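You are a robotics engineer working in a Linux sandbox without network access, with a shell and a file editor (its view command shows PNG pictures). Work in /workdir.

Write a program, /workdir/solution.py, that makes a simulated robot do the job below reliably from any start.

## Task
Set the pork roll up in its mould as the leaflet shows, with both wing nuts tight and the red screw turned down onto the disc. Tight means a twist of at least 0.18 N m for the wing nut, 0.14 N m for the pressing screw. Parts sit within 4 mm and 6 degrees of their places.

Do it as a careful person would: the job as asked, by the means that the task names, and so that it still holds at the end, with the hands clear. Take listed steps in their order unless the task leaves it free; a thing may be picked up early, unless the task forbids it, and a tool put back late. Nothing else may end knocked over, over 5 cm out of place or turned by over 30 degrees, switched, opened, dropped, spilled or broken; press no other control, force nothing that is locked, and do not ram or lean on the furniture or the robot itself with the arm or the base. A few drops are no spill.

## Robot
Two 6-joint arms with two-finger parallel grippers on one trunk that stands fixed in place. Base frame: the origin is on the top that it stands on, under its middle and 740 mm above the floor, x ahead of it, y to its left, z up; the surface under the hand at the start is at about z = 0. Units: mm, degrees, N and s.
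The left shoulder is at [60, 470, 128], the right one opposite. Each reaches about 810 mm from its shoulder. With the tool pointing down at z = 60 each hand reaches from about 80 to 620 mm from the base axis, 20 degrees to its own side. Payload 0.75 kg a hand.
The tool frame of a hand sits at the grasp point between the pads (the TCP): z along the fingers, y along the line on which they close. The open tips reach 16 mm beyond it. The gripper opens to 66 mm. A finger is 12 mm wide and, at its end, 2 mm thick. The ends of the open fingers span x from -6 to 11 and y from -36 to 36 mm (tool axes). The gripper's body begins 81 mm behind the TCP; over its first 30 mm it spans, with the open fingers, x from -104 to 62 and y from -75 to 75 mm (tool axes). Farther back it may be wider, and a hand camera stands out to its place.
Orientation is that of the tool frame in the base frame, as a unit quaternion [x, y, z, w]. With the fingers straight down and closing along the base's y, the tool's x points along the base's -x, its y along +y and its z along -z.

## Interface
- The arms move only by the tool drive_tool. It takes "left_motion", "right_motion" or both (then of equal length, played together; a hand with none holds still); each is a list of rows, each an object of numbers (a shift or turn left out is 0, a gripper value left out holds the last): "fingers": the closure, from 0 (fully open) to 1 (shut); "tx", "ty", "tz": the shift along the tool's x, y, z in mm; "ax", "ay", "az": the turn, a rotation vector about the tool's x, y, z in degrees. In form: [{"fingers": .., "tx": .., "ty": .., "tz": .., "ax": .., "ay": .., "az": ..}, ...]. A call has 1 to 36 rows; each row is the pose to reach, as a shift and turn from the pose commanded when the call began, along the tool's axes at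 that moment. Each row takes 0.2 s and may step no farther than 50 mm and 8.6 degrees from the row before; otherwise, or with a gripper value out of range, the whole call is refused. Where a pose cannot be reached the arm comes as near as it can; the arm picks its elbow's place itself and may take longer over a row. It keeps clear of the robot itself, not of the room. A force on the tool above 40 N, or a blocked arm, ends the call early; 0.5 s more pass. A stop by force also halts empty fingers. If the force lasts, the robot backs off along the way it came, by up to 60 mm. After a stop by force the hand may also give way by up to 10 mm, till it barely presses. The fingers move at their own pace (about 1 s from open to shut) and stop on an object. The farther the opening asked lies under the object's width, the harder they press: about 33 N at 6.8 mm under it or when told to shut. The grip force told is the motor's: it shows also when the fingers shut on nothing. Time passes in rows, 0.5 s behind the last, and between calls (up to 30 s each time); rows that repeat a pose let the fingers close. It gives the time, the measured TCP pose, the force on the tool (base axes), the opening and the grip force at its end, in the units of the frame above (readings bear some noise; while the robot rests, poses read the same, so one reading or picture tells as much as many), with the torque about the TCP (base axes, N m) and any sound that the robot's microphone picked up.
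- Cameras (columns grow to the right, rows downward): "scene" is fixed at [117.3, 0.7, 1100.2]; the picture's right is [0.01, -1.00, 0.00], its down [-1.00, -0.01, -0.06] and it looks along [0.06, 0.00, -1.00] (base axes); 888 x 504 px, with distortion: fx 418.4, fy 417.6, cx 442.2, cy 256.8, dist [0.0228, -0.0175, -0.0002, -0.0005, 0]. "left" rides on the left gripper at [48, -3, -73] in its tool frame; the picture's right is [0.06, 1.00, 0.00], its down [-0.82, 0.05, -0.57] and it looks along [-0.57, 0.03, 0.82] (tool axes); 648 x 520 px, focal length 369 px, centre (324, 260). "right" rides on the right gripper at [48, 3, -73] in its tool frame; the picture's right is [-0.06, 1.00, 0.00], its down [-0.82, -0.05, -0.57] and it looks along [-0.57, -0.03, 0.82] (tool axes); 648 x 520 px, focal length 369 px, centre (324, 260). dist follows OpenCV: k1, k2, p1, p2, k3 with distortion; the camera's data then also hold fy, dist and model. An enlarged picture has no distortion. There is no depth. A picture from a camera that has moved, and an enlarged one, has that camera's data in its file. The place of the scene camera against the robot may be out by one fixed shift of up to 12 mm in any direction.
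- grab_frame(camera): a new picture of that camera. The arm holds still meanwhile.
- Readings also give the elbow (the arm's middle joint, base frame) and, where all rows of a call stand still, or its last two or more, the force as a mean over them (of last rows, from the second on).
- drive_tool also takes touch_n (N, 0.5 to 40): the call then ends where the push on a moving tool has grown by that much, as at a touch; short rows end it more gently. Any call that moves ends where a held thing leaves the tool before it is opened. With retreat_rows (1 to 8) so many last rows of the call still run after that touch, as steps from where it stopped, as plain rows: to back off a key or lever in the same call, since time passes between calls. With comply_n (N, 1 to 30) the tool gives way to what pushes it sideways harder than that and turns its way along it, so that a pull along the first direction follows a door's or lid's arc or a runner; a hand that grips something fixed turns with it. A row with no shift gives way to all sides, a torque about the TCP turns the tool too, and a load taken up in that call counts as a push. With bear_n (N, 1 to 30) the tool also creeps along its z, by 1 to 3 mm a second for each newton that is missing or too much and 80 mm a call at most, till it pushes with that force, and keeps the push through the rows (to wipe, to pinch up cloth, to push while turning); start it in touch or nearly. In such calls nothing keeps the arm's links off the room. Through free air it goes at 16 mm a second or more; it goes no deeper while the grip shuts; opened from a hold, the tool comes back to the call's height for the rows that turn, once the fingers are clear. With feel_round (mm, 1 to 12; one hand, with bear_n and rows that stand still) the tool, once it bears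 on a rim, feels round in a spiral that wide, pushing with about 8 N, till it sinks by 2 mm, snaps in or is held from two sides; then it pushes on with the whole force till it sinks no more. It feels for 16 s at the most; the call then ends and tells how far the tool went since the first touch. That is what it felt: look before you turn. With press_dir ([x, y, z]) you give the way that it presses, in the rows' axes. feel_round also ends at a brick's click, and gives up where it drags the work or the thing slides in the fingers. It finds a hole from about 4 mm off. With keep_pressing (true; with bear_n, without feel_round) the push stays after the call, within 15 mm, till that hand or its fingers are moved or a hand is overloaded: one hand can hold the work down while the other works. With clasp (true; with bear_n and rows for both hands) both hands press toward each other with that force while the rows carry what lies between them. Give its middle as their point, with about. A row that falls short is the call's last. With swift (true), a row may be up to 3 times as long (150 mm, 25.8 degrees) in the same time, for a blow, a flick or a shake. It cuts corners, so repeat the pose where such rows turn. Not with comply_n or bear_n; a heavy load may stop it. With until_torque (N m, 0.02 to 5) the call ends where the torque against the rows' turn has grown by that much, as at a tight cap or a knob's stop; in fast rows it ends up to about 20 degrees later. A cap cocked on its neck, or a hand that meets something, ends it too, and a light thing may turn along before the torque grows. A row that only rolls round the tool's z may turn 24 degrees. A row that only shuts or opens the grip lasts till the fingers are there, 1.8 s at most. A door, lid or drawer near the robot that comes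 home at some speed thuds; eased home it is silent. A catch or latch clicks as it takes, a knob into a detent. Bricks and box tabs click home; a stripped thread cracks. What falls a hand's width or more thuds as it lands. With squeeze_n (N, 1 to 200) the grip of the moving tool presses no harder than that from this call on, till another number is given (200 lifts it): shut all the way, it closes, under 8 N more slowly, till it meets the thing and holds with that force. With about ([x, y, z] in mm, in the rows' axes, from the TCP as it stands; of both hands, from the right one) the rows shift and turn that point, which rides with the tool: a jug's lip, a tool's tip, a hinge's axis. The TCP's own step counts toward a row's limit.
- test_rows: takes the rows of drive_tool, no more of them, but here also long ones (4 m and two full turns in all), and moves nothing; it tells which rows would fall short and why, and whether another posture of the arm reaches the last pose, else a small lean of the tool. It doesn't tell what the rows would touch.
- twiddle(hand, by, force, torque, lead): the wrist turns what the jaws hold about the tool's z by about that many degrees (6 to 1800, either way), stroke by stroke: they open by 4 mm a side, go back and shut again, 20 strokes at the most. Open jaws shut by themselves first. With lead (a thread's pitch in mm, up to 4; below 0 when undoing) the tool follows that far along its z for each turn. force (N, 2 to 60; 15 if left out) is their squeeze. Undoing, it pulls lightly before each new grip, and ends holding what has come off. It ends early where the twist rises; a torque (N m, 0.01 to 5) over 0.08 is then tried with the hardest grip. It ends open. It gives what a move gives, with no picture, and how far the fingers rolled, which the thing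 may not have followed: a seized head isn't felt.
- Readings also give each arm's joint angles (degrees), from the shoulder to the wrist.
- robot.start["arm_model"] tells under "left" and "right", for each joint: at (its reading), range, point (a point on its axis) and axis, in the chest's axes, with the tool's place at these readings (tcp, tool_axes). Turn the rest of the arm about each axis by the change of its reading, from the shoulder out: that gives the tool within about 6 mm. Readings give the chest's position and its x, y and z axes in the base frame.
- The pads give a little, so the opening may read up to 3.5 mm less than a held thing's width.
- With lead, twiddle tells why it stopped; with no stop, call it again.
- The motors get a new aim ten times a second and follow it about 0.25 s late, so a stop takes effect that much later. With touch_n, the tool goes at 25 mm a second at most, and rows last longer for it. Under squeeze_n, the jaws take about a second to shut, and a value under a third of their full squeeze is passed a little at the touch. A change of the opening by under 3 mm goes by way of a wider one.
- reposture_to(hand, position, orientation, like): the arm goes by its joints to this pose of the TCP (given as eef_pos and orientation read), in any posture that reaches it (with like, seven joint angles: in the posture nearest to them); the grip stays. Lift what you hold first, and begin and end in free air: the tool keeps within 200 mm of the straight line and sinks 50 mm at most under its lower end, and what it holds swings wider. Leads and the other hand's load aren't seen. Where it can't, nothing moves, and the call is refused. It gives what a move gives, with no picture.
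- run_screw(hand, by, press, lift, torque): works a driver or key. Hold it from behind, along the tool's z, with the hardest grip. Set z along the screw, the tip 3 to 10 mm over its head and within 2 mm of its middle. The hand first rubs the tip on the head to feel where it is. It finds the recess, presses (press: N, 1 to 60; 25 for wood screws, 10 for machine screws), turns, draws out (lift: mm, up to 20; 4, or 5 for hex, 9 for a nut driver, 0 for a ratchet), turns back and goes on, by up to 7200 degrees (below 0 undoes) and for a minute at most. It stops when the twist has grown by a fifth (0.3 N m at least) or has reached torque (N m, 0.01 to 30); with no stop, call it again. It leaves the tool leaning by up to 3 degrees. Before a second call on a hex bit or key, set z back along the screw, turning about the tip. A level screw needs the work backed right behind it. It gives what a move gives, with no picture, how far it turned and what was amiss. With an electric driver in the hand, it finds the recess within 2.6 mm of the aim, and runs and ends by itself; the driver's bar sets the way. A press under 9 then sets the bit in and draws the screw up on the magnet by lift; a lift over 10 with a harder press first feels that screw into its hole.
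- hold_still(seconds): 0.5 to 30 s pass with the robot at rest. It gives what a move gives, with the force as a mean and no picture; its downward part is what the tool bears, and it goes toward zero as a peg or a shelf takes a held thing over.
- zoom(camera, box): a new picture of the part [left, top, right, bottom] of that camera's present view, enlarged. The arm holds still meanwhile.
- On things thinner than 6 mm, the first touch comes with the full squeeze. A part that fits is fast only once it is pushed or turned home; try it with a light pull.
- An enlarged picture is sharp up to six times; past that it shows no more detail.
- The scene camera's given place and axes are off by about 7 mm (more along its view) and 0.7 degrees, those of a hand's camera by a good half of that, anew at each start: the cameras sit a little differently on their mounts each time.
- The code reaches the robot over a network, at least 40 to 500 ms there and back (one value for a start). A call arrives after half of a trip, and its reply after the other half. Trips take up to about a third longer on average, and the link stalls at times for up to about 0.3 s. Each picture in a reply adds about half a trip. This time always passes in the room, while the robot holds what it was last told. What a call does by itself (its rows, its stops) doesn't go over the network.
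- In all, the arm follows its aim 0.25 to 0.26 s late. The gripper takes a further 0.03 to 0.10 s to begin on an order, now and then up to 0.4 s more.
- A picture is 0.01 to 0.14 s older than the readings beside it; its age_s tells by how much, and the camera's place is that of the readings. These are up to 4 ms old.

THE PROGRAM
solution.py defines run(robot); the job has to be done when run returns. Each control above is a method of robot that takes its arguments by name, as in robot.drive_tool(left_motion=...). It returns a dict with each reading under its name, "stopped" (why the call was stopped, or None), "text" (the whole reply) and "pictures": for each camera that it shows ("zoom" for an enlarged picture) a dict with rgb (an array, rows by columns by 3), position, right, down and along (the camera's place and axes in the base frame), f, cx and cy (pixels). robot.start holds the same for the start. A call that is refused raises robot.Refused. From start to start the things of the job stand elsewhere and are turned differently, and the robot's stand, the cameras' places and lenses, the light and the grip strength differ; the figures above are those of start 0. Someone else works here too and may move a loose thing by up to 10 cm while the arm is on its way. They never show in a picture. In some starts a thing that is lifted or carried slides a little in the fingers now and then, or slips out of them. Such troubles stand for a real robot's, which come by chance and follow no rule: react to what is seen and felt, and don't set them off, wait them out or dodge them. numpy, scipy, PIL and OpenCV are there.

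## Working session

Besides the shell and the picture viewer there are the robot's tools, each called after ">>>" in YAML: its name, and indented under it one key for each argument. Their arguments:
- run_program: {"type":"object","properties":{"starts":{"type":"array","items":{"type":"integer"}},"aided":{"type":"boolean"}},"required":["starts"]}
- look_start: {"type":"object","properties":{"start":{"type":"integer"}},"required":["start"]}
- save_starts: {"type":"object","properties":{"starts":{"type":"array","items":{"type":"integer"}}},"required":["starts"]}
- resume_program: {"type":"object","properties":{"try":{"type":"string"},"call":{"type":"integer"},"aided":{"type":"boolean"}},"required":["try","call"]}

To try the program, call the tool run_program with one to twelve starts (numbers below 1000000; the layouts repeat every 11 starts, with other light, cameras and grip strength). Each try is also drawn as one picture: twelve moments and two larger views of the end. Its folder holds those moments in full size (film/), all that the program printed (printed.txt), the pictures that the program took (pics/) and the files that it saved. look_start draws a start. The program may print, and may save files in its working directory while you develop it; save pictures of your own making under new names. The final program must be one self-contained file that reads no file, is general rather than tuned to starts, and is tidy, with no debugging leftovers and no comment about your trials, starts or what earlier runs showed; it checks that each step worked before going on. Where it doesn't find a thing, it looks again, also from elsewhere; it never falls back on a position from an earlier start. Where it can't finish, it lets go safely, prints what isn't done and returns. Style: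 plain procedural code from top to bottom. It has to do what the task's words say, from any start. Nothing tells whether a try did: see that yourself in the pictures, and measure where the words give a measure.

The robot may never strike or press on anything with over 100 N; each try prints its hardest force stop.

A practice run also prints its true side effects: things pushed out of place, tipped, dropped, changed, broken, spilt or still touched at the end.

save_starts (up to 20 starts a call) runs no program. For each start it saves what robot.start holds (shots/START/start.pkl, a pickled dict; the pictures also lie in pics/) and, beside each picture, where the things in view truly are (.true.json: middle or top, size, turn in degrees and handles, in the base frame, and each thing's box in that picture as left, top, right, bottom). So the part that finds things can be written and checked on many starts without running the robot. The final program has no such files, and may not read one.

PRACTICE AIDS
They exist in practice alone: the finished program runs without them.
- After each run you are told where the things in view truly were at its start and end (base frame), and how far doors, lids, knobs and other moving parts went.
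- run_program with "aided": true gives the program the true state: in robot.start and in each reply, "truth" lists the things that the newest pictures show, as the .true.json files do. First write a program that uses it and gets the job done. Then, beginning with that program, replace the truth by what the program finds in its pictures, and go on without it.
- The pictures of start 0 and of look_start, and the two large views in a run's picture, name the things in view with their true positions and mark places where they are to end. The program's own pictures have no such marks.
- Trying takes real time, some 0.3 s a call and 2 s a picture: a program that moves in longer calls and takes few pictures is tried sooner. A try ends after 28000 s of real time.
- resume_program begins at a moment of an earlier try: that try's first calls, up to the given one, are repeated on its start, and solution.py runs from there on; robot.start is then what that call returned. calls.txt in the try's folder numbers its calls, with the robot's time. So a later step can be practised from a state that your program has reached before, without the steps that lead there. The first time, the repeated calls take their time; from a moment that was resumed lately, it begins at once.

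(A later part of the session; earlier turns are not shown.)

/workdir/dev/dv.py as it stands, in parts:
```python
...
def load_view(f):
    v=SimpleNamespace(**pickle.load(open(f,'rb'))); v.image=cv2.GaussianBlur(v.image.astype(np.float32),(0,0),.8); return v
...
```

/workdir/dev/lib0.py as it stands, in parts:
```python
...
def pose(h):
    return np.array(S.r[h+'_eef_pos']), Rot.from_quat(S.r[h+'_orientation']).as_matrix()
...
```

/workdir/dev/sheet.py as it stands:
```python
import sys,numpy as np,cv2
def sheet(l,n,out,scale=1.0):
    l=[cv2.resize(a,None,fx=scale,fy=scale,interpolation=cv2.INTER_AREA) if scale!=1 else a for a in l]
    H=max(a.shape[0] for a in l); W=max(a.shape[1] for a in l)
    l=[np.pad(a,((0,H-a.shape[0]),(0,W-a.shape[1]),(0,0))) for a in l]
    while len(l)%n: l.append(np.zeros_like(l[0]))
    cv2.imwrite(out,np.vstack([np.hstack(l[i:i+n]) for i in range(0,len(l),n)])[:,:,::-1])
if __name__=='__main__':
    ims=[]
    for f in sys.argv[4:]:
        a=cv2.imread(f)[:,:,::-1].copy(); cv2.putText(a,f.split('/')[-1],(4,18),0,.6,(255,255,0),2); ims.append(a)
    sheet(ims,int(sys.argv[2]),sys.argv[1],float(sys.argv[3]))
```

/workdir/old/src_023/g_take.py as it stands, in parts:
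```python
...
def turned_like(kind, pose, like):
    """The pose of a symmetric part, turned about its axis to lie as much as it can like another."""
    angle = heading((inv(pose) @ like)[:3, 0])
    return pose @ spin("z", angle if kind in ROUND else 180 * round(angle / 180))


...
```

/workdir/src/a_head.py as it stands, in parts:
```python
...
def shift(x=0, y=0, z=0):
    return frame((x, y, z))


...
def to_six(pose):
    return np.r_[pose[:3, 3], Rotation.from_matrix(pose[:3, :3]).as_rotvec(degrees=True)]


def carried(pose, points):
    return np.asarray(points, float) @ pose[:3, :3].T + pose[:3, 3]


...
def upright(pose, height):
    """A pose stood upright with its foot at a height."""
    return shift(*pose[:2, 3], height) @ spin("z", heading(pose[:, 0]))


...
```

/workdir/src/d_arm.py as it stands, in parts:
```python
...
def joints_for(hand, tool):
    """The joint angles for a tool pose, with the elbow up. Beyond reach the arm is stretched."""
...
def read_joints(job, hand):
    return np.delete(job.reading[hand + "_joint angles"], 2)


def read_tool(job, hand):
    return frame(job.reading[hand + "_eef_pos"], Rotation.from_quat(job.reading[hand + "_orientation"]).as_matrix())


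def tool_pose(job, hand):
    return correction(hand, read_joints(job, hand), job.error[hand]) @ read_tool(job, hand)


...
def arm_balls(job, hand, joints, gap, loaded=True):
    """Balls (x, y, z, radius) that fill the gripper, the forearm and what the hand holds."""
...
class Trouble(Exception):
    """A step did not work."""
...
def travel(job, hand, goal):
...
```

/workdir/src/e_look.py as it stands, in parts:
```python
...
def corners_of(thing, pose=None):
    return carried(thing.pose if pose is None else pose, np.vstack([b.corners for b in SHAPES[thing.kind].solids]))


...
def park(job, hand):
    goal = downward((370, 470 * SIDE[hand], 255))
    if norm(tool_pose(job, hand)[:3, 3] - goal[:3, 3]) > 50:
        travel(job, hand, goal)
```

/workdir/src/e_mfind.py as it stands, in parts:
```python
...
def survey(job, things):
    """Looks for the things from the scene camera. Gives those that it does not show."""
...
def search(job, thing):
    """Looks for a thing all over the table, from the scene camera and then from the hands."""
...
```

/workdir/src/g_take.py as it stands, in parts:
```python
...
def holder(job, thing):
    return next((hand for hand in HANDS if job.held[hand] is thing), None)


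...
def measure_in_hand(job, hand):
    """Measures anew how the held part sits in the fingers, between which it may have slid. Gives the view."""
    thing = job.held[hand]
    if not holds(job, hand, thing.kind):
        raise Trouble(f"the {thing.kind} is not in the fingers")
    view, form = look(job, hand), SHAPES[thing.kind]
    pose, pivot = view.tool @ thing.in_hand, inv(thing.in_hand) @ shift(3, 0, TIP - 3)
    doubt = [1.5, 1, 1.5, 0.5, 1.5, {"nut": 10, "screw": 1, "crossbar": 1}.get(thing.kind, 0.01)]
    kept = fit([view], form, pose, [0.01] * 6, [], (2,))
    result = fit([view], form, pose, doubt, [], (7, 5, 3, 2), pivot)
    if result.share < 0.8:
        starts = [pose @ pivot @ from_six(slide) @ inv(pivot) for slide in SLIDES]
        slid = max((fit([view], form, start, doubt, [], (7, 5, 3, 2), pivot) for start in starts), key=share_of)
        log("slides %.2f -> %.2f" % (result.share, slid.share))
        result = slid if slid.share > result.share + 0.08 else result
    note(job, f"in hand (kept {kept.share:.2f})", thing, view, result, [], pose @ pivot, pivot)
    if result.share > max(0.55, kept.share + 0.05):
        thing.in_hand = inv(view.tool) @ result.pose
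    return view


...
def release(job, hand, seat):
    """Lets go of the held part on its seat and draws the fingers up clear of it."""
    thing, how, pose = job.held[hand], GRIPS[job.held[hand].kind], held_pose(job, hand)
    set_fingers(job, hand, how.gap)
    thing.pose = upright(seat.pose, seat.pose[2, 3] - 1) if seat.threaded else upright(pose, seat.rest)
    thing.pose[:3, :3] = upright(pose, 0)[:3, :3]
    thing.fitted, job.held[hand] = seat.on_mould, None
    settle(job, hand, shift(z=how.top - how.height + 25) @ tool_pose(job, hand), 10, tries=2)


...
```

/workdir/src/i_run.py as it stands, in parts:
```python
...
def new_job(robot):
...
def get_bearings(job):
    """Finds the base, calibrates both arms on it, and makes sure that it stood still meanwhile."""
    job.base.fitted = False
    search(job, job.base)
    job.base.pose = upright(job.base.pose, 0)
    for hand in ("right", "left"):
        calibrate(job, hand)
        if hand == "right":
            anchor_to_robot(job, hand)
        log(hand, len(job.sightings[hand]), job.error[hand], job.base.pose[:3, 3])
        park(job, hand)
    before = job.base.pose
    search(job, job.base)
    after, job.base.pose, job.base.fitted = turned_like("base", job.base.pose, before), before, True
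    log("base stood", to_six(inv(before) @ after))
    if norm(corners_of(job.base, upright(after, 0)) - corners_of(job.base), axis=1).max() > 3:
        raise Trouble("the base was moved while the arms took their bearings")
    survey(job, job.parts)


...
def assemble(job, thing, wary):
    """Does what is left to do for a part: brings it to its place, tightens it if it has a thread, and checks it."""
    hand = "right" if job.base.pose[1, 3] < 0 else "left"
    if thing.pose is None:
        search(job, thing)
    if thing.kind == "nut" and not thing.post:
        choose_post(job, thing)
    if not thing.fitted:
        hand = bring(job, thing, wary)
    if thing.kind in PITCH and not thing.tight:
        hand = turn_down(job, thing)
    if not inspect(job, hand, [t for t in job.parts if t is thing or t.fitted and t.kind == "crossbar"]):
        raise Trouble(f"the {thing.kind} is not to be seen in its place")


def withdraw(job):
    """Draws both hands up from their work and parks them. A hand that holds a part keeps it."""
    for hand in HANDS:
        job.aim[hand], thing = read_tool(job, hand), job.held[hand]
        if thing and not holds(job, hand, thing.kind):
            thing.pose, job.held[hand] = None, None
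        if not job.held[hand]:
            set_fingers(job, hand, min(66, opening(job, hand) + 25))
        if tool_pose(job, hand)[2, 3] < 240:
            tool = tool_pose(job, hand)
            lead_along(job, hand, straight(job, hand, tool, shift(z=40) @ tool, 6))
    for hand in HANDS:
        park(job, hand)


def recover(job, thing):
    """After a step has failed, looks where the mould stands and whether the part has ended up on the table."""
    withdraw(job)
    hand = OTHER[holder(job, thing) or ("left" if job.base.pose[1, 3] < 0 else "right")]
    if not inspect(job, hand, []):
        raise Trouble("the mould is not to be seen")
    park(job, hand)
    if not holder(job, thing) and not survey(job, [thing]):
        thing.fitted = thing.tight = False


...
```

```bash
cd /workdir; cat > dev/ed.py <<'EOF'
def sub(f,a,b):
    f='/workdir/src/'+f; s=open(f).read(); assert s.count(a)==1,(f,s.count(a),a); open(f,'w').write(s.replace(a,b))
EOF
python3 - <<'EOF'
import sys; sys.path.insert(0,'dev')
from ed import sub
sub('g_take.py','''    thing.pose = upright(seat.pose, seat.pose[2, 3] - 1) if seat.threaded else upright(pose, seat.rest)
    thing.pose[:3, :3] = upright(pose, 0)[:3, :3]
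''','''    thing.pose = upright(pose, pose[2, 3] if seat.threaded else seat.rest)
''')
sub('i_run.py','''    """Finds the base, calibrates both arms on it, and makes sure that it stood still meanwhile."""
    job.base.fitted = False
    search(job, job.base)
''','''    """Finds the base, calibrates both arms on it, makes sure that it stood still meanwhile, and finds the parts."""
    for thing in job.things:
        thing.pose, thing.fitted = None, False
    search(job, job.base)
''')
sub('i_run.py','''    search(job, job.base)
    after, job.base.pose, job.base.fitted = turned_like("base", job.base.pose, before), before, True
    log("base stood", to_six(inv(before) @ after))
    if norm(corners_of(job.base, upright(after, 0)) - corners_of(job.base), axis=1).max() > 3:
        raise Trouble("the base was moved while the arms took their bearings")
    survey(job, job.parts)


def choose_post(job, nut):
    """Gives a nut the free post that is nearest to it."""
    free = [x for x in (-POST_X, POST_X) if all(thing.post != x for thing in job.parts)]
    nut.post = min(free, key=lambda x: norm(carried(job.base.pose, (x, 0, 0)) - nut.pose[:3, 3]))
''','''    for thing in survey(job, [job.base, *job.parts]):
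        search(job, thing)
    after = upright(turned_like("base", job.base.pose, before), 0)
    job.base.pose, job.base.fitted = before, True
    log("base stood", to_six(inv(before) @ after))
    if norm(corners_of(job.base, after) - corners_of(job.base), axis=1).max() > 3:
        raise Trouble("the base was moved while the arms took their bearings")
    nuts = sorted((thing for thing in job.parts if thing.kind == "nut"), key=lambda nut: nut.pose[1, 3])
    nuts[0].post, nuts[1].post = sorted((-POST_X, POST_X), key=lambda x: x * job.base.pose[1, 0])
''')
sub('i_run.py','''    if thing.kind == "nut" and not thing.post:
        choose_post(job, thing)
''','')
sub('i_run.py','''        job.aim[hand], thing = read_tool(job, hand), job.held[hand]
''','''        thing = job.held[hand]
''')
sub('i_run.py','''    if not holder(job, thing) and not survey(job, [thing]):
        thing.fitted = thing.tight = False
''','''    loose = [t for t in job.parts if not t.fitted and t is not thing]
    if not holder(job, thing) and not any(t is thing for t in survey(job, [*loose, thing])):
        thing.fitted = thing.tight = False
''')
EOF
```

```text
(no output)
```

>>> run_program:
  starts: [3,6]
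  aided: true

```text
start 3: the program ran to its end; ended at 780 s after 399 calls; force stops 0; side effects: none; picture: runs/024_start3/film.png
truly, at the start (base frame, mm): mould tube middle [131.0, 139.0, 55.0], turned -92.0 degrees; wrapped pork roll middle [191.0, 346.0, 50.0], turned -76.0 degrees; pressing disc middle [329.0, 401.0, 13.0], turned -76.0 degrees; mould crossbar middle [85.0, -59.0, 5.0], turned -96.0 degrees; wing nut middle [153.0, -152.0, 12.0], turned -98.0 degrees; wing nut middle [340.0, -181.0, 12.0], turned -127.0 degrees; pressing screw middle [368.0, -357.0, 44.0], turned -57.0 degrees; mould base middle [240.0, 40.0, 83.0], turned -90.0 degrees; screw block middle [368.0, -357.0, 18.0], turned -57.0 degrees; leaflet middle [712.0, -52.0, 133.0], turned -89.0 degrees
truly, at the end (base frame, mm): mould tube middle [240.0, 40.0, 70.0], turned -87.0 degrees; wrapped pork roll middle [241.0, 41.0, 65.0], turned -104.0 degrees; pressing disc middle [240.0, 40.0, 128.0], turned -136.0 degrees; mould crossbar middle [92.0, -56.0, 5.0], turned -97.0 degrees; wing nut middle [153.0, -152.0, 12.0], turned -98.0 degrees; wing nut middle [340.0, -181.0, 12.0], turned -127.0 degrees; pressing screw middle [368.0, -357.0, 44.0], turned -57.0 degrees; screw block middle [368.0, -357.0, 18.0], turned -57.0 degrees
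Trouble: the mould is not where it was.
Trouble: the crossbar does not go into its place.
Trouble: the crossbar does not go into its place.
Trouble: the crossbar does not go into its place.
Trouble: the crossbar does not go into its place.
Not done: the crossbar is not in its place, the nut is not tight in its place, the nut is not tight in its place, the screw is not tight in its place.

start 6: the program ran to its end; ended at 1112 s after 592 calls; force stops 0; side effects: none; picture: runs/024_start6/film.png
truly, at the start (base frame, mm): mould tube middle [144.0, 241.0, 55.0], turned -126.0 degrees; wrapped pork roll middle [323.0, 215.0, 50.0], turned -94.0 degrees; pressing disc middle [223.0, 373.0, 13.0], turned -86.0 degrees; mould crossbar middle [197.0, -195.0, 5.0], turned -93.0 degrees; wing nut middle [145.0, -97.0, 12.0], turned -68.0 degrees; wing nut middle [288.0, -164.0, 12.0], turned -104.0 degrees; pressing screw middle [263.0, -372.0, 44.0], turned -130.0 degrees; mould base middle [240.0, 40.0, 83.0], turned -90.0 degrees; screw block middle [263.0, -372.0, 18.0], turned -130.0 degrees; leaflet middle [671.0, 141.0, 133.0], turned -87.0 degrees
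truly, at the end (base frame, mm): mould tube middle [243.0, 41.0, 70.0], turned -128.0 degrees; wrapped pork roll middle [244.0, 40.0, 65.0], turned -123.0 degrees; pressing disc middle [243.0, 40.0, 128.0], turned -132.0 degrees; mould crossbar middle [242.0, 42.0, 152.0], turned -92.0 degrees; wing nut middle [245.0, 97.0, 169.0], turned 74.0 degrees; wing nut middle [241.0, -15.0, 169.0], turned 19.0 degrees; pressing screw middle [242.0, 42.0, 178.0], turned -38.0 degrees; screw block middle [262.0, -374.0, 18.0], turned -130.0 degrees
The pork roll is set up in its mould; both wing nuts and the pressing screw are tight.
```

```bash
cd /workdir; grep -vE "sight|way|fingers" runs/024_start3/log.txt | cut -c1-200 | sed -n '1,110p'
```

```text
[17] right 6 [-0.14 -0.41  0.09  1.77  0.32 -0.54  0.    0.    0.92 -0.13  0.25 -0.18 -1.01  6.09  1.44  0.46  0.26 -0.05] [235.32  42.23   0.  ]
[40] left 11 [-0.93 -0.15 -0.42  3.25 -0.19 -0.59 -7.08  4.09  1.48 -0.17  0.36  0.33  2.35 -0.56  3.54  0.16  0.12 -0.11] [235.32  42.23   0.  ]
[44] base stood [-0.18  0.02  0.    0.    0.    0.01]
[44] plan tube left 0 lean 0 [127.88 138.06]
[47] measure tube view 47 share 0.96 216 moved [-3.08 -1.37  0.28 -0.    0.01  0.  ] at [125.76 140.69   0.22] tilt 0.01
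[51] measure tube view 51 share 0.96 239 moved [ 0.09 -0.1  -0.01 -0.01  0.03  0.  ] at [125.68 140.58   0.21] tilt 0.05
[57] shut left pos [126.24 136.63 105.89] off [-0.37 -0.6  -0.62] [-0.03 -0.07 -0.05] F [-0.6  2.8  3. ] T [-0.21 -0.03 -0.01] open 58.1 33.1 q6 3.4
[58] in hand (kept 0.55) tube view 58 share 0.90 271 moved [ 0.04 -0.38 -0.32  0.07  0.08 -0.  ] at [125.16 140.62   0.53] tilt 0.15
[60] in hand (kept 0.88) tube view 60 share 0.88 271 moved [-0.01  0.01 -0.   -0.06 -0.21 -0.  ] at [124.03 145.08  20.81] tilt 0.88
[62] in hand (kept 0.97) tube view 62 share 0.97 271 moved [-0.    0.02 -0.   -0.09 -0.21 -0.  ] at [236.65  39.38  38.22] tilt 0.33
[62] hover base view 62 share 0.91 115 moved [-0.   -0.2   1.7  -0.07  0.08  0.21] at [235.09  42.26   1.7 ] tilt 0.10
[62] mould moved [-0.2 -0.   0. ] 0.21
[67] settled 0.5 left pos [235.84  38.65 131.31] off [-0.17  0.23  0.94] [0.01 0.12 0.12] F [-0.8  4.5 -3.3] T [-0.14 -0.03 -0.03] open 58.1 33.3 q6 -6.8
[68] lowered left pos [237.16  35.45 127.07] off [ 1.16 -2.97  6.69] [-0.26 -1.13  0.03] F [ 1.5 -2.9 14.1] T [ 0.19  0.34 -0.01] open 58.1 32.8 q6 -6.7
[71] in hand (kept 0.86) tube view 71 share 0.97 272 moved [ 0.06  0.01 -0.08  0.05  0.43 -0.  ] at [233.51  45.92  33.44] tilt 1.12
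[71] hover base view 71 share 0.94 102 moved [-0.    0.22  0.1  -0.06 -0.03 -0.16] at [235.31  42.22   0.1 ] tilt 0.06
[71] mould moved [0.22 0.01 0.  ] -0.16
[79] settled 1.7 left pos [235.96  39.6  126.63] off [-0.23  1.13 -3.68] [ 0.    0.3  -0.32] F [ 2.6 -6.9 -1.1] T [-0.11 -0.01 -0.02] open 57.7 31.2 q6 -6.6
[80] lowered left pos [236.28  39.56 121.01] off [0.09 1.1  0.7 ] [0.   0.12 0.26] F [ 0.2 -2.2 12.2] T [0.17 0.32 0.02] open 57.7 30.5 q6 -7.1
[86] mould base view 86 share 0.85 411 moved [-0.   -0.25  0.73  0.02  0.09 -0.05] at [235.09  42.23   0.73] tilt 0.09
[86] mould moved [-0.3  -0.23  0.  ] -0.05
[86] fine base view 86 share 0.91 259 moved [-0.28  0.05  0.88  0.02  0.05  0.01] at [235.09  42.29   0.88] tilt 0.06
[86] mould moved [0.01 0.14 0.  ] 0.01
[86] sits tube view 86 share 0.81 151 moved [-0.98  0.09 -0.04  0.01  0.25 14.76] at [235.13  43.13  14.96] tilt 0.25
[86] DONE done1 clock 185.9 real 206
[86] plan roll left 10 lean 0 [185.69 346.51]
[89] measure roll view 89 share 0.89 118 moved [-1.77  0.49  0.16 -0.    0.01 -0.  ] at [184.79 348.11  -0.02] tilt 0.01
[93] measure roll view 93 share 0.89 137 moved [ 0.34 -0.14  0.2   0.    0.01  0.  ] at [184.93 347.77   0.17] tilt 0.02
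[96] shut left pos [188.52 344.83 103.21] off [ 1.16 -0.5  -0.26] [-0.28  0.14 -0.14] F [-1.7  0.7  6.7] T [ 0.09 -0.02  0.04] open 48.9 32.8 q6 0.0
[97] in hand (kept 0.44) roll view 97 share 0.85 151 moved [-0.12  0.63 -0.17  0.37  0.14  0.  ] at [184.89 347.87   0.36] tilt 0.40
[99] in hand (kept 0.80) roll view 99 share 0.86 150 moved [-0.03  0.02  0.01 -0.   -0.27  0.  ] at [182.35 350.87  21.15] tilt 0.98
[101] in hand (kept 0.82) roll view 101 share 0.82 149 moved [ 0.01  0.   -0.02 -0.04 -0.02  0.  ] at [236.95  41.34 129.41] tilt 1.42
[101] hover base view 101 share 0.72 149 moved [ 0.33  0.83  0.16 -0.25  0.29 -0.09] at [235.33  42.44   0.16] tilt 0.38
[101] mould moved [ 0.83 -0.33  0.  ] -0.10
[109] settled 2.0 left pos [237.45  36.82 230.72] off [ 0.54 -1.14 -0.14] [-0.1  -0.37 -0.06] F [ 1.7 -3.7  1.8] T [0.11 0.09 0.  ] open 48.9 32.4 q6 -6.9
[110] lowered left pos [236.49  37.6  216.75] off [-0.42 -0.36 -3.11] [ 0.14 -0.11  0.03] F [  5.1 -12.    2.1] T [ 0.17  0.   -0.01] open 48.9 32.7 q6 -6.9
[111] lowered left pos [237.2   38.44 143.86] off [ 0.29  0.48 -1.  ] [-0.17 -0.12 -0.39] F [-0.2 -0.5  0.1] T [ 0.01 -0.01  0.01] open 48.9 33.1 q6 -6.3
[116] mould base view 116 share 0.85 412 moved [-1.05 -1.04  0.27 -0.06  0.14  0.1 ] at [234.84  42.87   0.27] tilt 0.15
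[116] mould moved [-0.87  0.7   0.  ] 0.10
[116] fine base view 116 share 0.91 258 moved [-0.43 -0.19  0.56 -0.03  0.1   0.01] at [234.81  42.94   0.56] tilt 0.10
[116] mould moved [-0.11  0.17  0.  ] 0.01
[116] sits roll view 116 share 0.71 45 moved [ 0.14  1.22 -0.04 -0.12  0.1  15.37] at [236.24  43.06  14.96] tilt 0.16
[116] DONE done2 clock 243.1 real 261
[116] plan disc left 5 lean 0 [324.09 403.07]
[119] measure disc view 119 share 0.90 172 moved [-1.58  0.58  0.21  0.   -0.   -0.  ] at [322.71 404.04   0.55] tilt 0.01
[123] measure disc view 123 share 0.88 169 moved [-0.02  0.27  0.01 -0.    0.    0.  ] at [322.76 404.31   0.56] tilt 0.00
[131] shut left pos [325.34 403.26  29.17] off [-0.7  -0.16 -0.69] [ 0.33 -0.01  0.  ] F [ 0.1 -0.3  2.6] T [ 0.01 -0.05 -0.02] open 16.9 33.1 q6 0.0
[132] in hand (kept 0.67) disc view 132 share 0.84 139 moved [-0.33 -0.25  0.34  0.07  0.27  0.  ] at [322.93 403.98   0.21] tilt 0.28
[134] in hand (kept 0.90) disc view 134 share 0.89 138 moved [-0.1   0.01  0.14  0.04  0.02 -0.  ] at [320.27 404.9   24.4 ] tilt 0.56
[136] slides 0.58 -> 0.60
[136] in hand (kept 0.58) disc view 136 share 0.58 140 moved [-0.19  0.04  0.28  0.07 -0.01 -0.  ] at [234.15  41.36 136.32] tilt 0.34
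[136] hover base view 136 share 0.94 215 moved [ 0.37  0.87  0.05 -0.16  0.08 -0.2 ] at [235.41  42.48   0.05] tilt 0.18
[136] mould moved [ 0.87 -0.36  0.  ] -0.20
[140] settled 0.6 left pos [236.63  40.04 155.66] off [ 0.21 -0.47 -1.31] [-0.21 -0.17  0.28] F [  4.6 -11.1   0.4] T [0.14 0.12 0.01] open 16.9 33.3 q6 -7.5
[141] lowered left pos [236.31  40.57 144.75] off [-0.11  0.06 -1.22] [ 0.19 -0.21  0.01] F [ 1.3 -3.1  2.5] T [ 0.19 -0.02  0.01] open 16.9 33.6 q6 -7.4
[142] lowered left pos [236.59  40.61 144.33] off [0.17 0.1  0.36] [ 0.12 -0.29 -0.01] F [-0.3 -0.4  6.1] T [0.12 0.05 0.02] open 16.9 33.0 q6 -7.4
[148] mould base view 148 share 0.84 446 moved [-0.41 -0.6   0.9  -0.05  0.08  0.3 ] at [235.16  42.72   0.9 ] tilt 0.10
[148] mould moved [-0.47  0.19  0.  ] 0.30
[148] fine base view 148 share 0.93 259 moved [-0.11 -0.13  1.   -0.03  0.03  0.  ] at [235.16  42.62   1.  ] tilt 0.04
[148] mould moved [-0.04  0.04  0.  ] 0.00
[148] sits disc view 148 share 0.94 107 moved [ 0.54  0.27  0.07  0.02  0.03 15.14] at [235.65  42.52 115.07] tilt 0.04
[148] DONE done3 clock 301.2 real 314
[148] plan crossbar right 20 lean 22 [ 81.38 -56.35]
[152] measure crossbar view 152 share 1.00 114 moved [-1.46 -0.36 -0.05 -0.    0.    0.01] at [ 81.6  -57.84  -0.18] tilt 0.00
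[155] measure crossbar view 155 share 1.00 128 moved [-0.15  0.19 -0.39 -0.   -0.01  0.03] at [ 81.4  -57.97  -0.57] tilt 0.00
[159] shut right pos [ 88.28 -60.86  18.89] off [7.16 0.05 1.07] [ 0.29 -0.05  0.73] F [2.4 0.7 3.3] T [ 0.4  -0.11  0.01] open 27.8 33.4 q6 5.4
[160] slides 0.14 -> 0.12
[160] in hand (kept 0.08) crossbar view 160 share 0.14 107 moved [ 0.13  1.2   0.22 -0.07 -0.21 -0.69] at [ 80.22 -57.94  -0.84] tilt 0.29
[162] slides 0.15 -> 0.17
[162] in hand (kept 0.10) crossbar view 162 share 0.15 109 moved [-0.11  0.6  -0.13 -0.1  -0.2  -0.74] at [ 71.79 -61.84  17.91] tilt 1.03
[164] slides 0.18 -> 0.19
[164] in hand (kept 0.10) crossbar view 164 share 0.18 108 moved [ 0.2   1.19 -0.02 -0.1  -0.48 -1.02] at [235.73  41.26 180.29] tilt 0.89
[164] hover base view 164 share 0.11 46 moved [ 0.14  0.91  0.05  0.03 -0.    0.01] at [236.24  42.41   0.05] tilt 0.03
[164] TROUBLE the mould is not where it was
[170] mould base view 170 share 0.82 442 moved [-0.27 -0.19  0.5  -0.05  0.09 -0.  ] at [235.06  42.82   0.5 ] tilt 0.10
[170] mould moved [-0.06  0.03  0.  ] -0.00
[170] fine base view 170 share 0.88 258 moved [-0.17 -0.15  0.74 -0.03  0.03  0.01] at [235.04  42.75   0.74] tilt 0.04
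[170] mould moved [-0.07  0.11  0.  ] 0.01
[173] slides 0.14 -> 0.20
[173] in hand (kept 0.07) crossbar view 173 share 0.14 110 moved [-0.03  0.25  0.52 -0.01  0.64 -0.22] at [235.13  42.64 179.84] tilt 1.30
[173] hover base view 173 share 0.06 47 moved [ 0.13 -0.79 -0.1  -0.03 -0.    0.  ] at [234.24  42.54  -0.1 ] tilt 0.03
[181] settled 1.1 right pos [242.9   41.13 190.98] off [0.65 0.62 2.53] [ 0.37 -0.49  0.13] F [ 0.2 -1.9 21.2] T [ 0.07  0.25 -0.13] open 28.0 32.3 q6 -23.2
[182] lowered right pos [243.66  41.85 187.47] off [ 1.4   1.34 10.02] [ 0.47 -1.4   0.16] F [ 0.9  0.4 33.4] T [-0.33  0.32  0.02] open 27.9 32.9 q6 -23.6
[185] slides 0.20 -> 0.22
[185] in hand (kept 0.10) crossbar view 185 share 0.20 107 moved [ 0.71  0.79  0.04 -0.2   0.34 -1.59] at [234.19  39.78 176.2 ] tilt 1.44
[185] hover base view 185 share 0.00 55 moved [ 0. -0.  0.  0.  0.  0.] at [235.11  42.68   0.  ] tilt 0.00
[187] settled 0.3 right pos [242.16  40.67 187.64] off [-0.09  0.16 -0.82] [-0.3  -0.08  0.51] F [2.3 6.3 0.2] T [ 0.3  -0.1  -0.08] open 27.8 32.9 q6 -23.3
[188] lowered right pos [243.6   42.64 187.81] off [ 1.34  2.13 10.36] [ 0.4  -1.74 -0.23] F [-0.1 -1.6 14.9] T [-0.19  0.26  0.  ] open 28.0 33.4 q6 -24.2
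[191] slides 0.18 -> 0.20
[191] in hand (kept 0.06) crossbar view 191 share 0.18 113 moved [-0.48  0.15  0.04 -0.12 -0.57 -1.24] at [236.46  39.61 177.15] tilt 0.71
[191] hover base view 191 share 0.00 48 moved [ 0. -0.  0.  0.  0.  0.] at [235.11  42.68   0.  ] tilt 0.00
[199] settled 0.5 right pos [243.97  40.57 188.93] off [0.52 0.06 0.48] [-0.04 -0.25  0.12] F [-0.9 -2.6 -4.1] T [ 0.02 -0.06 -0.03] open 27.8 32.9 q6 -23.7
[200] lowered right pos [245.18  42.15 187.59] off [ 1.73  1.65 10.14] [ 0.46 -1.74  0.08] F [ 1.7  2.3 12.7] T [-0.29  0.27  0.08] open 27.8 33.1 q6 -24.0
[203] slides 0.19 -> 0.23
[203] in hand (kept 0.07) crossbar view 203 share 0.19 107 moved [ 0.03  1.01 -0.09 -0.05 -0.67 -0.73] at [232.47  40.27 177.  ] tilt 0.56
[203] hover base view 203 share 0.15 66 moved [-1.09  2.55  0.55  0.09  0.04 -0.02] at [237.92  43.91   0.55] tilt 0.10
[205] settled 0.6 right pos [241.4   39.86 187.92] off [ 0.35 -0.65 -0.54] [-0.11 -0.18  0.23] F [ 4.3 11.1  1.1] T [-0.02  0.11  0.01] open 27.8 33.4 q6 -23.4
[206] lowered right pos [242.45  41.44 187.78] off [ 1.4   0.93 10.32] [ 0.47 -1.4   0.16] F [ 0.9  1.7 12.7] T [-0.31  0.16 -0.06] open 27.7 33.7 q6 -23.5
[209] slides 0.17 -> 0.24
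[209] in hand (kept 0.09) crossbar view 209 share 0.17 109 moved [-0.22  0.76 -0.89 -0.16 -0.35 -1.27] at [235.47  39.52 179.6 ] tilt 0.76
[209] hover base view 209 share 0.05 38 moved [ 0.39 -1.16 -0.2  -0.04 -0.01  0.  ] at [233.83  42.25  -0.2 ] tilt 0.04
[211] settled 0.7 right pos [241.96  42.44 187.78] off [-0.29  0.73 -0.67] [0.2  0.18 0.15] F [ 3.9 10.4  0. ] T [ 0.33  0.   -0.02] open 27.7 33.3 q6 -23.0
[212] lowered right pos [241.86  41.93 187.87] off [-0.39  0.22 10.42] [ 0.54 -1.49  0.07] F [2.4 4.7 8.7] T [-0.38  0.05  0.11] open 27.7 33.1 q6 -23.5
[215] slides 0.16 -> 0.23
[215] in hand (kept 0.06) crossbar view 215 share 0.16 109 moved [-0.73  0.69 -0.92 -0.13 -0.   -0.98] at [232.57  41.04 176.22] tilt 0.60
[215] hover base view 215 share 0.43 70 moved [-0.31  2.6   0.39  0.38  0.03 -0.3 ] at [238.8   43.11   0.39] tilt 0.38
[217] settled 0.6 right pos [242.67  39.56 187.7 ] off [ 0.42  0.25 -0.76] [ 0.2  -0.17  0.09] F [ 3.9 11.3  0.9] T [-0.01 -0.01 -0.03] open 27.7 33.2 q6 -23.6
[218] lowered right pos [243.25  40.07 187.75] off [ 1.    0.77 10.29] [-0.02 -1.59  0.17] F [-0.6 -2.  11.4] T [-0.22  0.07 -0.02] open 27.8 32.6 q6 -24.2
[219] TROUBLE the crossbar does not go into its place
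[225] mould base view 225 share 0.82 443 moved [-0.42 -0.21  0.18 -0.06  0.12 -0.02] at [234.9   43.1    0.18] tilt 0.14
```

```bash
cd /workdir; R=runs/024_start3/fits; python3 dev/sheet.py v/a.png 3 0.7 $R/0155_m* $R/0160_in* $R/0164_in* $R/0148_mould* $R/0148_sits* $R/0116_sits*; sed -n '/^\[15[3-9]\]/p' runs/024_start3/log.txt | cut -c1-200; sed -n 150,162p runs/024_start3/calls.txt | cut -c1-400
```

```text
[155] measure crossbar view 155 share 1.00 128 moved [-0.15  0.19 -0.39 -0.   -0.01  0.03] at [ 81.4  -57.97  -0.57] tilt 0.00
[159] shut right pos [ 88.28 -60.86  18.89] off [7.16 0.05 1.07] [ 0.29 -0.05  0.73] F [2.4 0.7 3.3] T [ 0.4  -0.11  0.01] open 27.8 33.4 q6 5.4
150 308.0 s drive_tool
151 314.7 s drive_tool
152 314.9 s grab_frame
153 319.0 s drive_tool
154 320.4 s drive_tool
155 320.6 s grab_frame
156 322.3 s drive_tool
157 324.2 s drive_tool
158 325.4 s drive_tool
159 327.0 s drive_tool
160 327.2 s grab_frame
161 329.8 s drive_tool
162 330.1 s grab_frame
```

View /workdir/v/a.png

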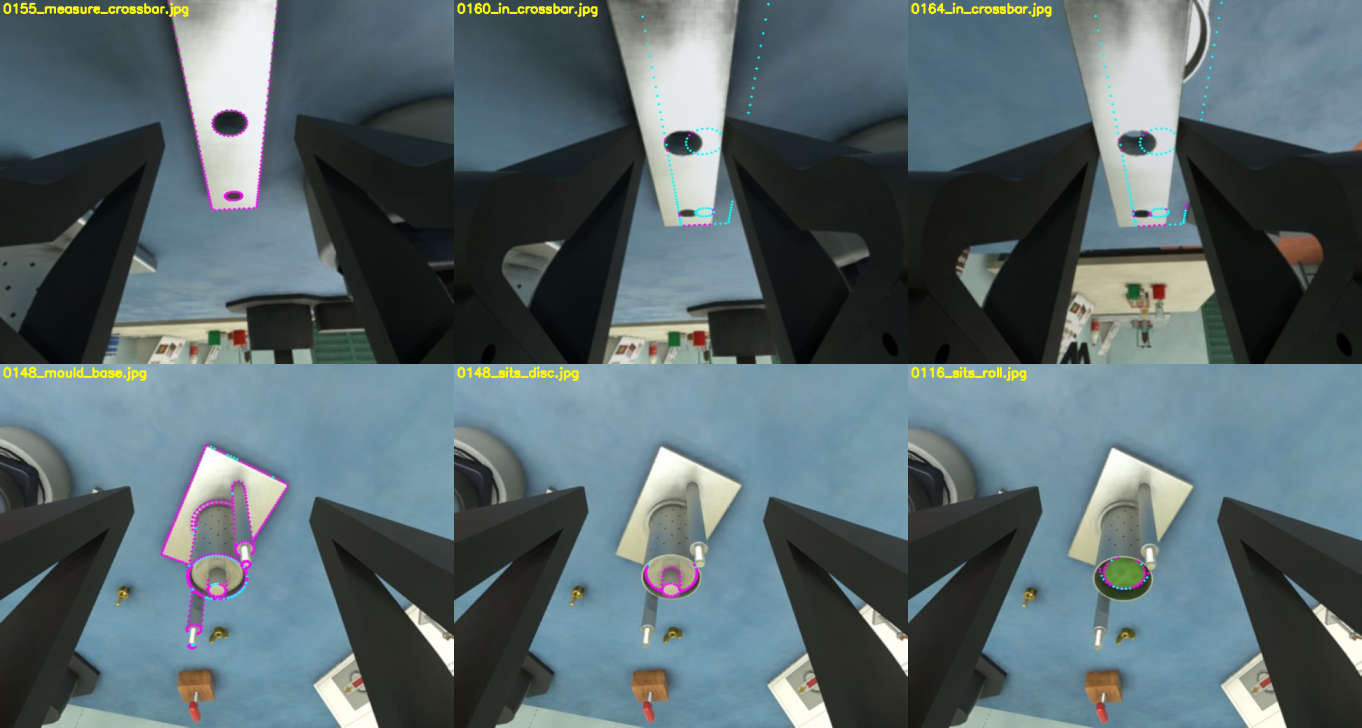

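```bash
cd /workdir; cat > dev/t21.py <<'EOF'
import sys; sys.path.insert(0,'/workdir/dev')
from dv import *
def job_of(v):
    j=SimpleNamespace(**v.job); j.reading=v.reading; return j
if __name__=='__main__':
  for n in (152,155,160):
    v=load_view(f'runs/024_start3/views/{n:04d}.pkl'); j=job_of(v)
    h='right'; q=read_joints(j,h); print(n,tool_pose(j,h)[:3,3],read_tool(j,h)[:3,3],j.aim[h][:3,3],q,joints_for(h,j.aim[h])-q,j.sag[h],v.reading[h+'_wrist_force'])
    b=arm_balls(j,h,q,50,False); d=np.hypot(b[:,0],b[:,1])-b[:,3]; i=d.argmin(); print('  nearest to axis',d[i],b[i])
EOF
python3 dev/t21.py; grep -vE "sight|way|fingers|moved \[[^]]*\] -?[0-9.]+$" runs/024_start6/log.txt | cut -c1-190 | sed -n '/DONE done3/,$p' | grep -vE "^\[[0-9]+\] (truth|ready|thread|rolled|measure)"
```

```text
152 [ 83.65 -55.59  65.45] [ 85.8 -54.2  63. ] [ 83.29 -57.99  58.73] [ 88.    6.7 118.3  -6.2  32.7   7. ] [-0.11 -0.15  0.93  1.84 -0.57 -1.49] [-0.22 -0.44  0.72  1.98 -0.53 -1.67] [0.0, -0.2, 2.3]
  nearest to axis 48.90079776402037 [ 75.67 -25.65 205.09  31.  ]
155 [ 82.18 -62.    31.08] [ 84.  -60.8  28.5] [ 80.66 -59.24  29.03] [ 87.6  10.  121.6  -4.2  26.6   5.1] [ 0.29  0.09 -0.33  0.69  0.22 -0.44] [ 0.28 -0.37 -0.09  0.78  0.1  -0.31] [-0.2, -4.8, 0.5]
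  nearest to axis 51.049801280667964 [ 76.03 -30.84 171.08  31.  ]
160 [ 88.28 -60.86  18.89] [ 89.9 -59.7  16.3] [ 80.19 -63.65  10.77] [ 86.7  11.8 122.1  -4.6  23.9   5.4] [ 1.02  0.32  0.64  1.78  0.01 -0.76] [-0.03 -0.28  0.2   2.07 -0.08 -1.54] [2.4, 0.7, 3.3]
  nearest to axis 57.15752927987994 [ 82.87 -30.07 159.32  31.  ]
[126] DONE done3 clock 267.0 real 290
[126] plan crossbar right 3 lean 8 [ 191.31 -193.69]
[138] shut right pos [ 193.9  -189.66   18.85] off [ 0.46 -0.02  0.26] [ 0.07 -0.19  0.27] F [ 0.3 -0.6  9. ] T [-0.36 -0.11  0.01] open 27.8 33.0 q6 -31.3
[139] in hand (kept 0.98) crossbar view 139 share 1.00 126 moved [-0.02 -0.07  0.01 -0.06 -0.05  0.07] at [ 193.47 -190.71   -0.03] tilt 0.08
[141] in hand (kept 0.90) crossbar view 141 share 0.97 126 moved [-0.29 -0.08  0.25 -0.11 -0.41  0.05] at [ 190.88 -193.3    21.64] tilt 0.47
[143] in hand (kept 0.94) crossbar view 143 share 0.98 124 moved [ 0.18  0.14 -0.22 -0.04  0.1   0.13] at [233.82  44.85 163.84] tilt 2.07
[143] hover base view 143 share 0.67 101 moved [-0.38 -0.04 -0.38  0.02 -0.   -0.16] at [233.77  45.26  -0.38] tilt 0.02
[150] settled 1.0 right pos [234.7   45.4  188.32] off [ 0.66 -0.72  0.25] [0.06 0.06 0.3 ] F [ 2.1  3.  -6.7] T [ 0.25 -0.02 -0.04] open 27.8 33.0 q6 -20.4
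[151] lowered right pos [233.81  46.68 176.58] off [-0.23  0.56 -0.5 ] [ 0.19 -0.11 -0.09] F [ 4.6 14.6  0. ] T [-0.25  0.01 -0.04] open 27.8 33.0 q6 -20.8
[152] lowered right pos [233.69  46.48 165.48] off [-0.35  0.35 -0.6 ] [ 0.18 -0.12 -0.23] F [ 5.5 15.2  0.4] T [-0.28  0.   -0.04] open 27.8 32.6 q6 -21.0
[158] mould base view 158 share 0.90 450 moved [ 0.33 -0.01  0.41  0.14  0.02  0.07] at [233.69  44.93   0.41] tilt 0.14
[158] fine base view 158 share 0.94 200 moved [ 0.05  0.21  0.79 -0.02  0.1   0.1 ] at [233.54  44.84   0.79] tilt 0.11
[158] sits crossbar view 158 share 0.98 151 moved [ -0.83  -0.48   0.24  -0.18  -0.26 179.99] at [233.1   45.39 147.24] tilt 0.20
[158] DONE done4 clock 324.0 real 340
[158] plan nut right 19 lean 0 [ 282.73 -162.27]
[168] shut right pos [ 283.08 -158.35   19.  ] off [-0.53  0.62  0.24] [ 0.04 -0.04 -0.24] F [-0.1 -1.2  5.8] T [-0.02  0.12 -0.03] open 16.7 33.2 q6 -23.1
[169] in hand (kept 0.24) nut view 169 share 0.81 83 moved [ 0.02  1.   -0.17  0.08  0.01 -0.28] at [ 282.55 -159.03    0.12] tilt 0.08
[171] in hand (kept 0.83) nut view 171 share 0.82 83 moved [-0.2  -0.02  0.39 -0.08 -0.59 -0.11] at [ 282.48 -160.29   22.01] tilt 0.37
[173] in hand (kept 0.82) nut view 173 share 0.82 82 moved [-0.33 -0.04  0.54 -0.08 -0.76 -0.09] at [234.22 -11.72 179.18] tilt 0.97
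[173] hover base view 173 share 0.84 158 moved [-0.02  0.72 -0.46  0.26 -0.14 -0.14] at [235.21  44.2   -0.59] tilt 0.29
[179] settled 0.1 right pos [234.03 -11.82 188.28] off [ 0.03 -0.12  0.41] [ 0.02  0.18 -0.  ] F [0.6 1.3 3.5] T [-0.27  0.03 -0.04] open 16.7 33.8 q6 -157.2
[180] lowered right pos [234.15 -12.15 183.11] off [ 0.15 -0.45 -0.77] [0.07 0.07 0.04] F [-1.  -3.3  7.9] T [-0.12 -0.12 -0.01] open 16.7 33.1 q6 -157.1
[182] turned 325 [ 0.33 -0.03 -2.25] right pos [234.69 -12.27 181.63]  F [-2.9 -9.1  1.1] T [ 0.19 -0.28  0.05] open 16.7 33.2 q6 167.5
[183] pulled 4 right pos [234.67 -12.26 181.63] off [-0.02  0.01  0.  ] [-0.01 -0.16 -0.01] F [-2.6 -8.5 -4.7] T [ 0.28 -0.28 -0.03] open 16.7 33.1 q6 167.5
[184] pulled 6 right pos [234.67 -12.36 181.63] off [-0.03 -0.09 -0.  ] [ 0.06 -0.25 -0.01] F [ -2.6  -4.7 -16.9] T [ 0.32 -0.24  0.02] open 16.7 33.2 q6 167.5
[257] STOP drive_tool stopped in row 25 (right hand): the torque grew by the amount asked; the commanded pose is now the measured one
[265] twist 0.110 [0.11] lag 1.58 -138.4 16.6 [4.4, 11.3, 1.7]
[267] twist 0.070 [0.07] lag 1.38 -132.2 16.8 [-1.3, 0.9, -1.1]
[269] twist -0.030 [-0.03] lag 0.78 -125.6 15.9 [3.0, 8.6, -1.2]
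[271] twist 0.130 [0.13] lag 1.98 -120.8 15.6 [1.0, 2.9, -0.3]
[274] twist 0.185 [0.19, 0.18] lag 2.18 -115.0 15.6 [1.6, 5.7, -0.7]
[279] twist 0.210 [0.25, 0.22, 0.19, 0.18] lag 2.13 -111.2 15.6 [-0.8, 0.6, -2.4]
[285] twist 0.210 [0.27, 0.21, 0.22, 0.18, 0.17] lag 2.23 -108.8 15.7 [0.0, 2.7, -1.8]
[292] twist 0.243 [0.32, 0.26, 0.23, 0.22, 0.22, 0.21] lag 2.43 -106.5 16.2 [0.4, 3.3, -0.9]
[299] twist 0.267 [0.36, 0.27, 0.24, 0.29, 0.21, 0.23] lag 2.63 -104.7 16.2 [2.3, 9.0, -0.4]
[305] mould base view 305 share 0.90 462 moved [-0.22  0.55  0.38  0.12  0.04 -0.24] at [234.31  44.01   0.38] tilt 0.12
[305] fine base view 305 share 0.95 180 moved [-0.05  0.26  0.6  -0.02  0.04 -0.03] at [234.27  43.96   0.6 ] tilt 0.05
[305] sits crossbar view 305 share 0.98 136 moved [ -0.67  -0.74   0.14  -0.15  -0.15 179.94] at [233.57  44.53 147.14] tilt 0.13
[305] sits nut view 305 share 0.90 50 moved [  0.2   -0.08  -0.14   0.02  -0.01 -68.76] at [234.33 -12.34 156.86] tilt 0.02
[305] DONE done5 clock 591.3 real 618
[305] plan nut left 30 lean 0 [138.42 -95.21]
[322] shut left pos [140.77 -93.59  18.34] off [ 0.43 -0.41 -0.23] [-0.03 -0.06 -0.06] F [ 0.7 -5.1  6.8] T [ 0.24 -0.01  0.01] open 16.8 33.0 q6 13.8
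[323] in hand (kept 0.73) nut view 323 share 0.96 79 moved [-0.04  0.18  0.66  0.   -0.4  -0.04] at [140.42 -92.9   -0.88] tilt 0.40
[325] in hand (kept 0.97) nut view 325 share 0.97 78 moved [-0.12  0.01  0.33  0.03 -0.47  0.04] at [140.6  -90.82  21.41] tilt 0.03
[327] in hand (kept 0.85) nut view 327 share 0.85 78 moved [-0.13  0.04  0.32  0.02 -0.38  0.19] at [232.96  98.02 175.81] tilt 1.15
[327] hover base view 327 share 0.71 118 moved [ 0.49 -0.21  0.11  0.18  0.31  0.13] at [234.76  44.27  -0.19] tilt 0.36
[330] settled 0.7 left pos [234.32  99.9  187.19] off [ 0.61 -0.31 -1.02] [-0.1   0.24 -0.06] F [-2.1  3.7  0. ] T [ 0.01 -0.1   0.01] open 16.8 33.1 q6 169.3
[331] lowered left pos [234.21 100.74 183.44] off [ 0.5   0.52 -0.77] [ 0.02 -0.   -0.2 ] F [ 1.6 -2.  12.3] T [0.28 0.27 0.05] open 16.8 33.3 q6 169.4
[333] turned 335 [ 0.71  0.52 -1.87] left pos [234.03 100.64 182.33]  F [ 4.9 -9.4  4. ] T [ 0.34 -0.03  0.08] open 16.7 33.3 q6 -165.5
[334] pulled 4 left pos [233.56 101.12 182.35] off [-0.47  0.48  0.02] [-0.15 -0.31  0.02] F [  2.1  -0.7 -16.5] T [-0.25 -0.35 -0.01] open 16.7 32.6 q6 -165.6
[411] STOP drive_tool stopped in row 25 (left hand): the torque grew by the amount asked; the commanded pose is now the measured one
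[419] twist 0.120 [0.12] lag -2.39 139.2 16.8 [2.9, -6.1, -0.1]
[421] twist 0.040 [0.04] lag -2.19 133.0 16.6 [5.0, -10.3, 1.8]
[423] twist -0.040 [-0.04] lag -2.19 127.0 16.0 [4.2, -6.2, 0.1]
[425] twist 0.160 [0.16] lag -2.79 121.6 15.4 [4.9, -7.2, 0.0]
[430] twist 0.203 [0.27, 0.19, 0.19, 0.16] lag -3.09 116.9 15.5 [4.3, -7.0, 0.3]
[437] twist 0.233 [0.29, 0.25, 0.27, 0.2, 0.21, 0.18] lag -3.07 114.0 15.5 [5.8, -9.9, 0.9]
[444] twist 0.240 [0.29, 0.25, 0.26, 0.24, 0.17, 0.23] lag -3.57 112.5 15.6 [4.2, -4.9, -1.2]
[451] twist 0.280 [0.37, 0.31, 0.27, 0.25, 0.26, 0.22] lag -3.47 110.4 15.6 [4.3, -5.3, -1.2]
[458] mould base view 458 share 0.85 452 moved [-1.97 -2.85  0.92 -0.06  0.07 -1.72] at [236.11  47.24   0.92] tilt 0.09
[458] fine base view 458 share 0.97 161 moved [-0.22 -0.18  1.62  0.04  0.05  0.03] at [236.09  47.28   1.62] tilt 0.06
[458] sits crossbar view 458 share 0.97 114 moved [ -0.08  -0.14   0.23   0.24  -0.14 179.96] at [235.86  47.24 147.23] tilt 0.18
[458] sits nut view 458 share 0.95 56 moved [  0.9    0.78   0.1    0.15  -0.1  166.45] at [238.17 102.22 157.1 ] tilt 0.12
[458] DONE done6 clock 869.0 real 905
[458] plan screw right 50 lean 27 [ 259.1  -374.33]
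[469] shut right pos [ 257.37 -372.18   79.9 ] off [0.49 0.49 0.19] [-0.17 -0.4  -0.26] F [4.2 1.9 0. ] T [-0.02 -0.21 -0.05] open 13.9 33.0 q6 -59.3
[470] slides 0.77 -> 0.86
[470] in hand (kept 0.29) screw view 470 share 0.86 69 moved [-0.66  0.32  1.75  0.01 -2.21 -0.04] at [ 263.68 -363.95    7.11] tilt 2.21
[472] in hand (kept 0.67) screw view 472 share 0.86 70 moved [ 0.9   0.08 -2.19  0.    1.57 -0.24] at [ 259.21 -370.35   56.65] tilt 0.10
[474] in hand (kept 0.67) screw view 474 share 0.85 74 moved [ 0.14 -0.14 -0.47 -0.02  0.46  0.47] at [234.79  42.54 170.96] tilt 0.78
[474] hover base view 474 share 0.93 163 moved [ 0.62  0.68 -0.49  0.25 -0.11 -0.05] at [237.33  46.21  -0.49] tilt 0.27
[479] settled 0.8 right pos [241.67  42.79 231.08] off [ 0.88  0.24 -0.04] [ 0.06 -0.27  0.14] F [ 5.3 10.5  3.6] T [-0.16  0.06  0.13] open 13.9 32.8 q6 -70.6
[480] lowered right pos [240.71  42.41 227.77] off [-0.08 -0.13  0.65] [ 0.34 -0.22  0.65] F [ 7.6 12.2  7.4] T [-0.4   0.21  0.14] open 13.9 33.1 q6 -70.5
[481] turned 135 [ 1.67  1.54 -0.38] right pos [231.    46.19 226.59]  F [-0.2 -7.8 -1.6] T [ 0.02 -0.14  0.22] open 13.9 33.2 q6 75.4
[482] pulled 4 right pos [230.98  46.18 226.48] off [-0.03 -0.01 -0.11] [-0.17 -0.21 -0.18] F [1.5 9.3 6.2] T [-0.38  0.18 -0.16] open 13.9 33.0 q6 75.4
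[483] pulled 6 right pos [230.99  46.16 226.58] off [-0.01 -0.03 -0.01] [-0.17 -0.21 -0.18] F [ 0.3 -0.5 -1.1] T [-0.06 -0.03 -0.03] open 13.9 32.5 q6 75.4
[484] pulled 8 right pos [231.06  46.18 226.58] off [ 0.06 -0.01 -0.01] [-0.2  -0.21 -0.29] F [ -0.5 -13.1 -11.7] T [ 0.22 -0.29  0.11] open 13.9 33.1 q6 75.3
[565] STOP drive_tool stopped in row 28 (left hand): the torque grew by the amount asked; the commanded pose is now the measured one
[576] twist 0.192 [0.22, 0.18, 0.21, 0.17, 0.2, 0.17] lag -2.67 31.3 14.3 [1.5, -6.0, 3.5]
[583] twist 0.237 [0.23, 0.25, 0.24, 0.25, 0.24, 0.21] lag -2.57 29.2 14.3 [0.0, -1.3, 0.4]
[589] mould base view 589 share 0.84 460 moved [-1.92  2.44  0.56  0.1  -0.13  0.1 ] at [236.78  46.61   0.56] tilt 0.17
[589] fine base view 589 share 0.95 163 moved [ 0.14  0.12  1.69  0.02  0.03 -0.06] at [236.65  46.83   1.69] tilt 0.04
[589] sits crossbar view 589 share 0.91 80 moved [ -0.11  -0.22   0.23  -0.1   -0.1  179.89] at [236.37  46.87 147.23] tilt 0.09
[589] sits screw view 589 share 1.00 39 moved [ 0.22  0.68  0.12  0.2   0.34 53.98] at [237.03  46.64 141.82] tilt 0.38
[589] DONE done7 clock 1102.8 real 1126
```

```bash
cd /workdir; cat > solution.py <<'EOF'
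import sys; sys.path.insert(0,'/workdir/dev')
from dv import *
def run(robot):
    job=new_job(robot)
    v=load_view('/workdir/runs/024_start3/views/0160.pkl')
    h='right'; goal=v.job['aim'][h]
    park(job,'left'); travel(job,h,shift(x=25,z=60)@goal)
    def ask(p,tag):
        row=dict(zip(("tx","ty","tz","ax","ay","az"),to_six(inv(job.aim[h])@p).round(3).tolist()))
        r=robot.test_rows(right_motion=[row])
        b=arm_balls(job,h,joints_for(h,p),50,False); d=np.hypot(b[:,0],b[:,1])-b[:,3]; i=d.argmin()
        print(tag,p[:3,3],'near %.0f'%d[i],b[i],r['text'][:230].replace('\n',' '))
    for dx,dz in ((20,0),(10,0),(5,0),(0,0),(-10,0),(0,20),(0,50),(-10,50),(-20,50),(-30,50),(-30,150),(-45,150)):
        ask(shift(x=dx,z=dz)@goal,(dx,dz))
EOF
```

```text
(no output)
```

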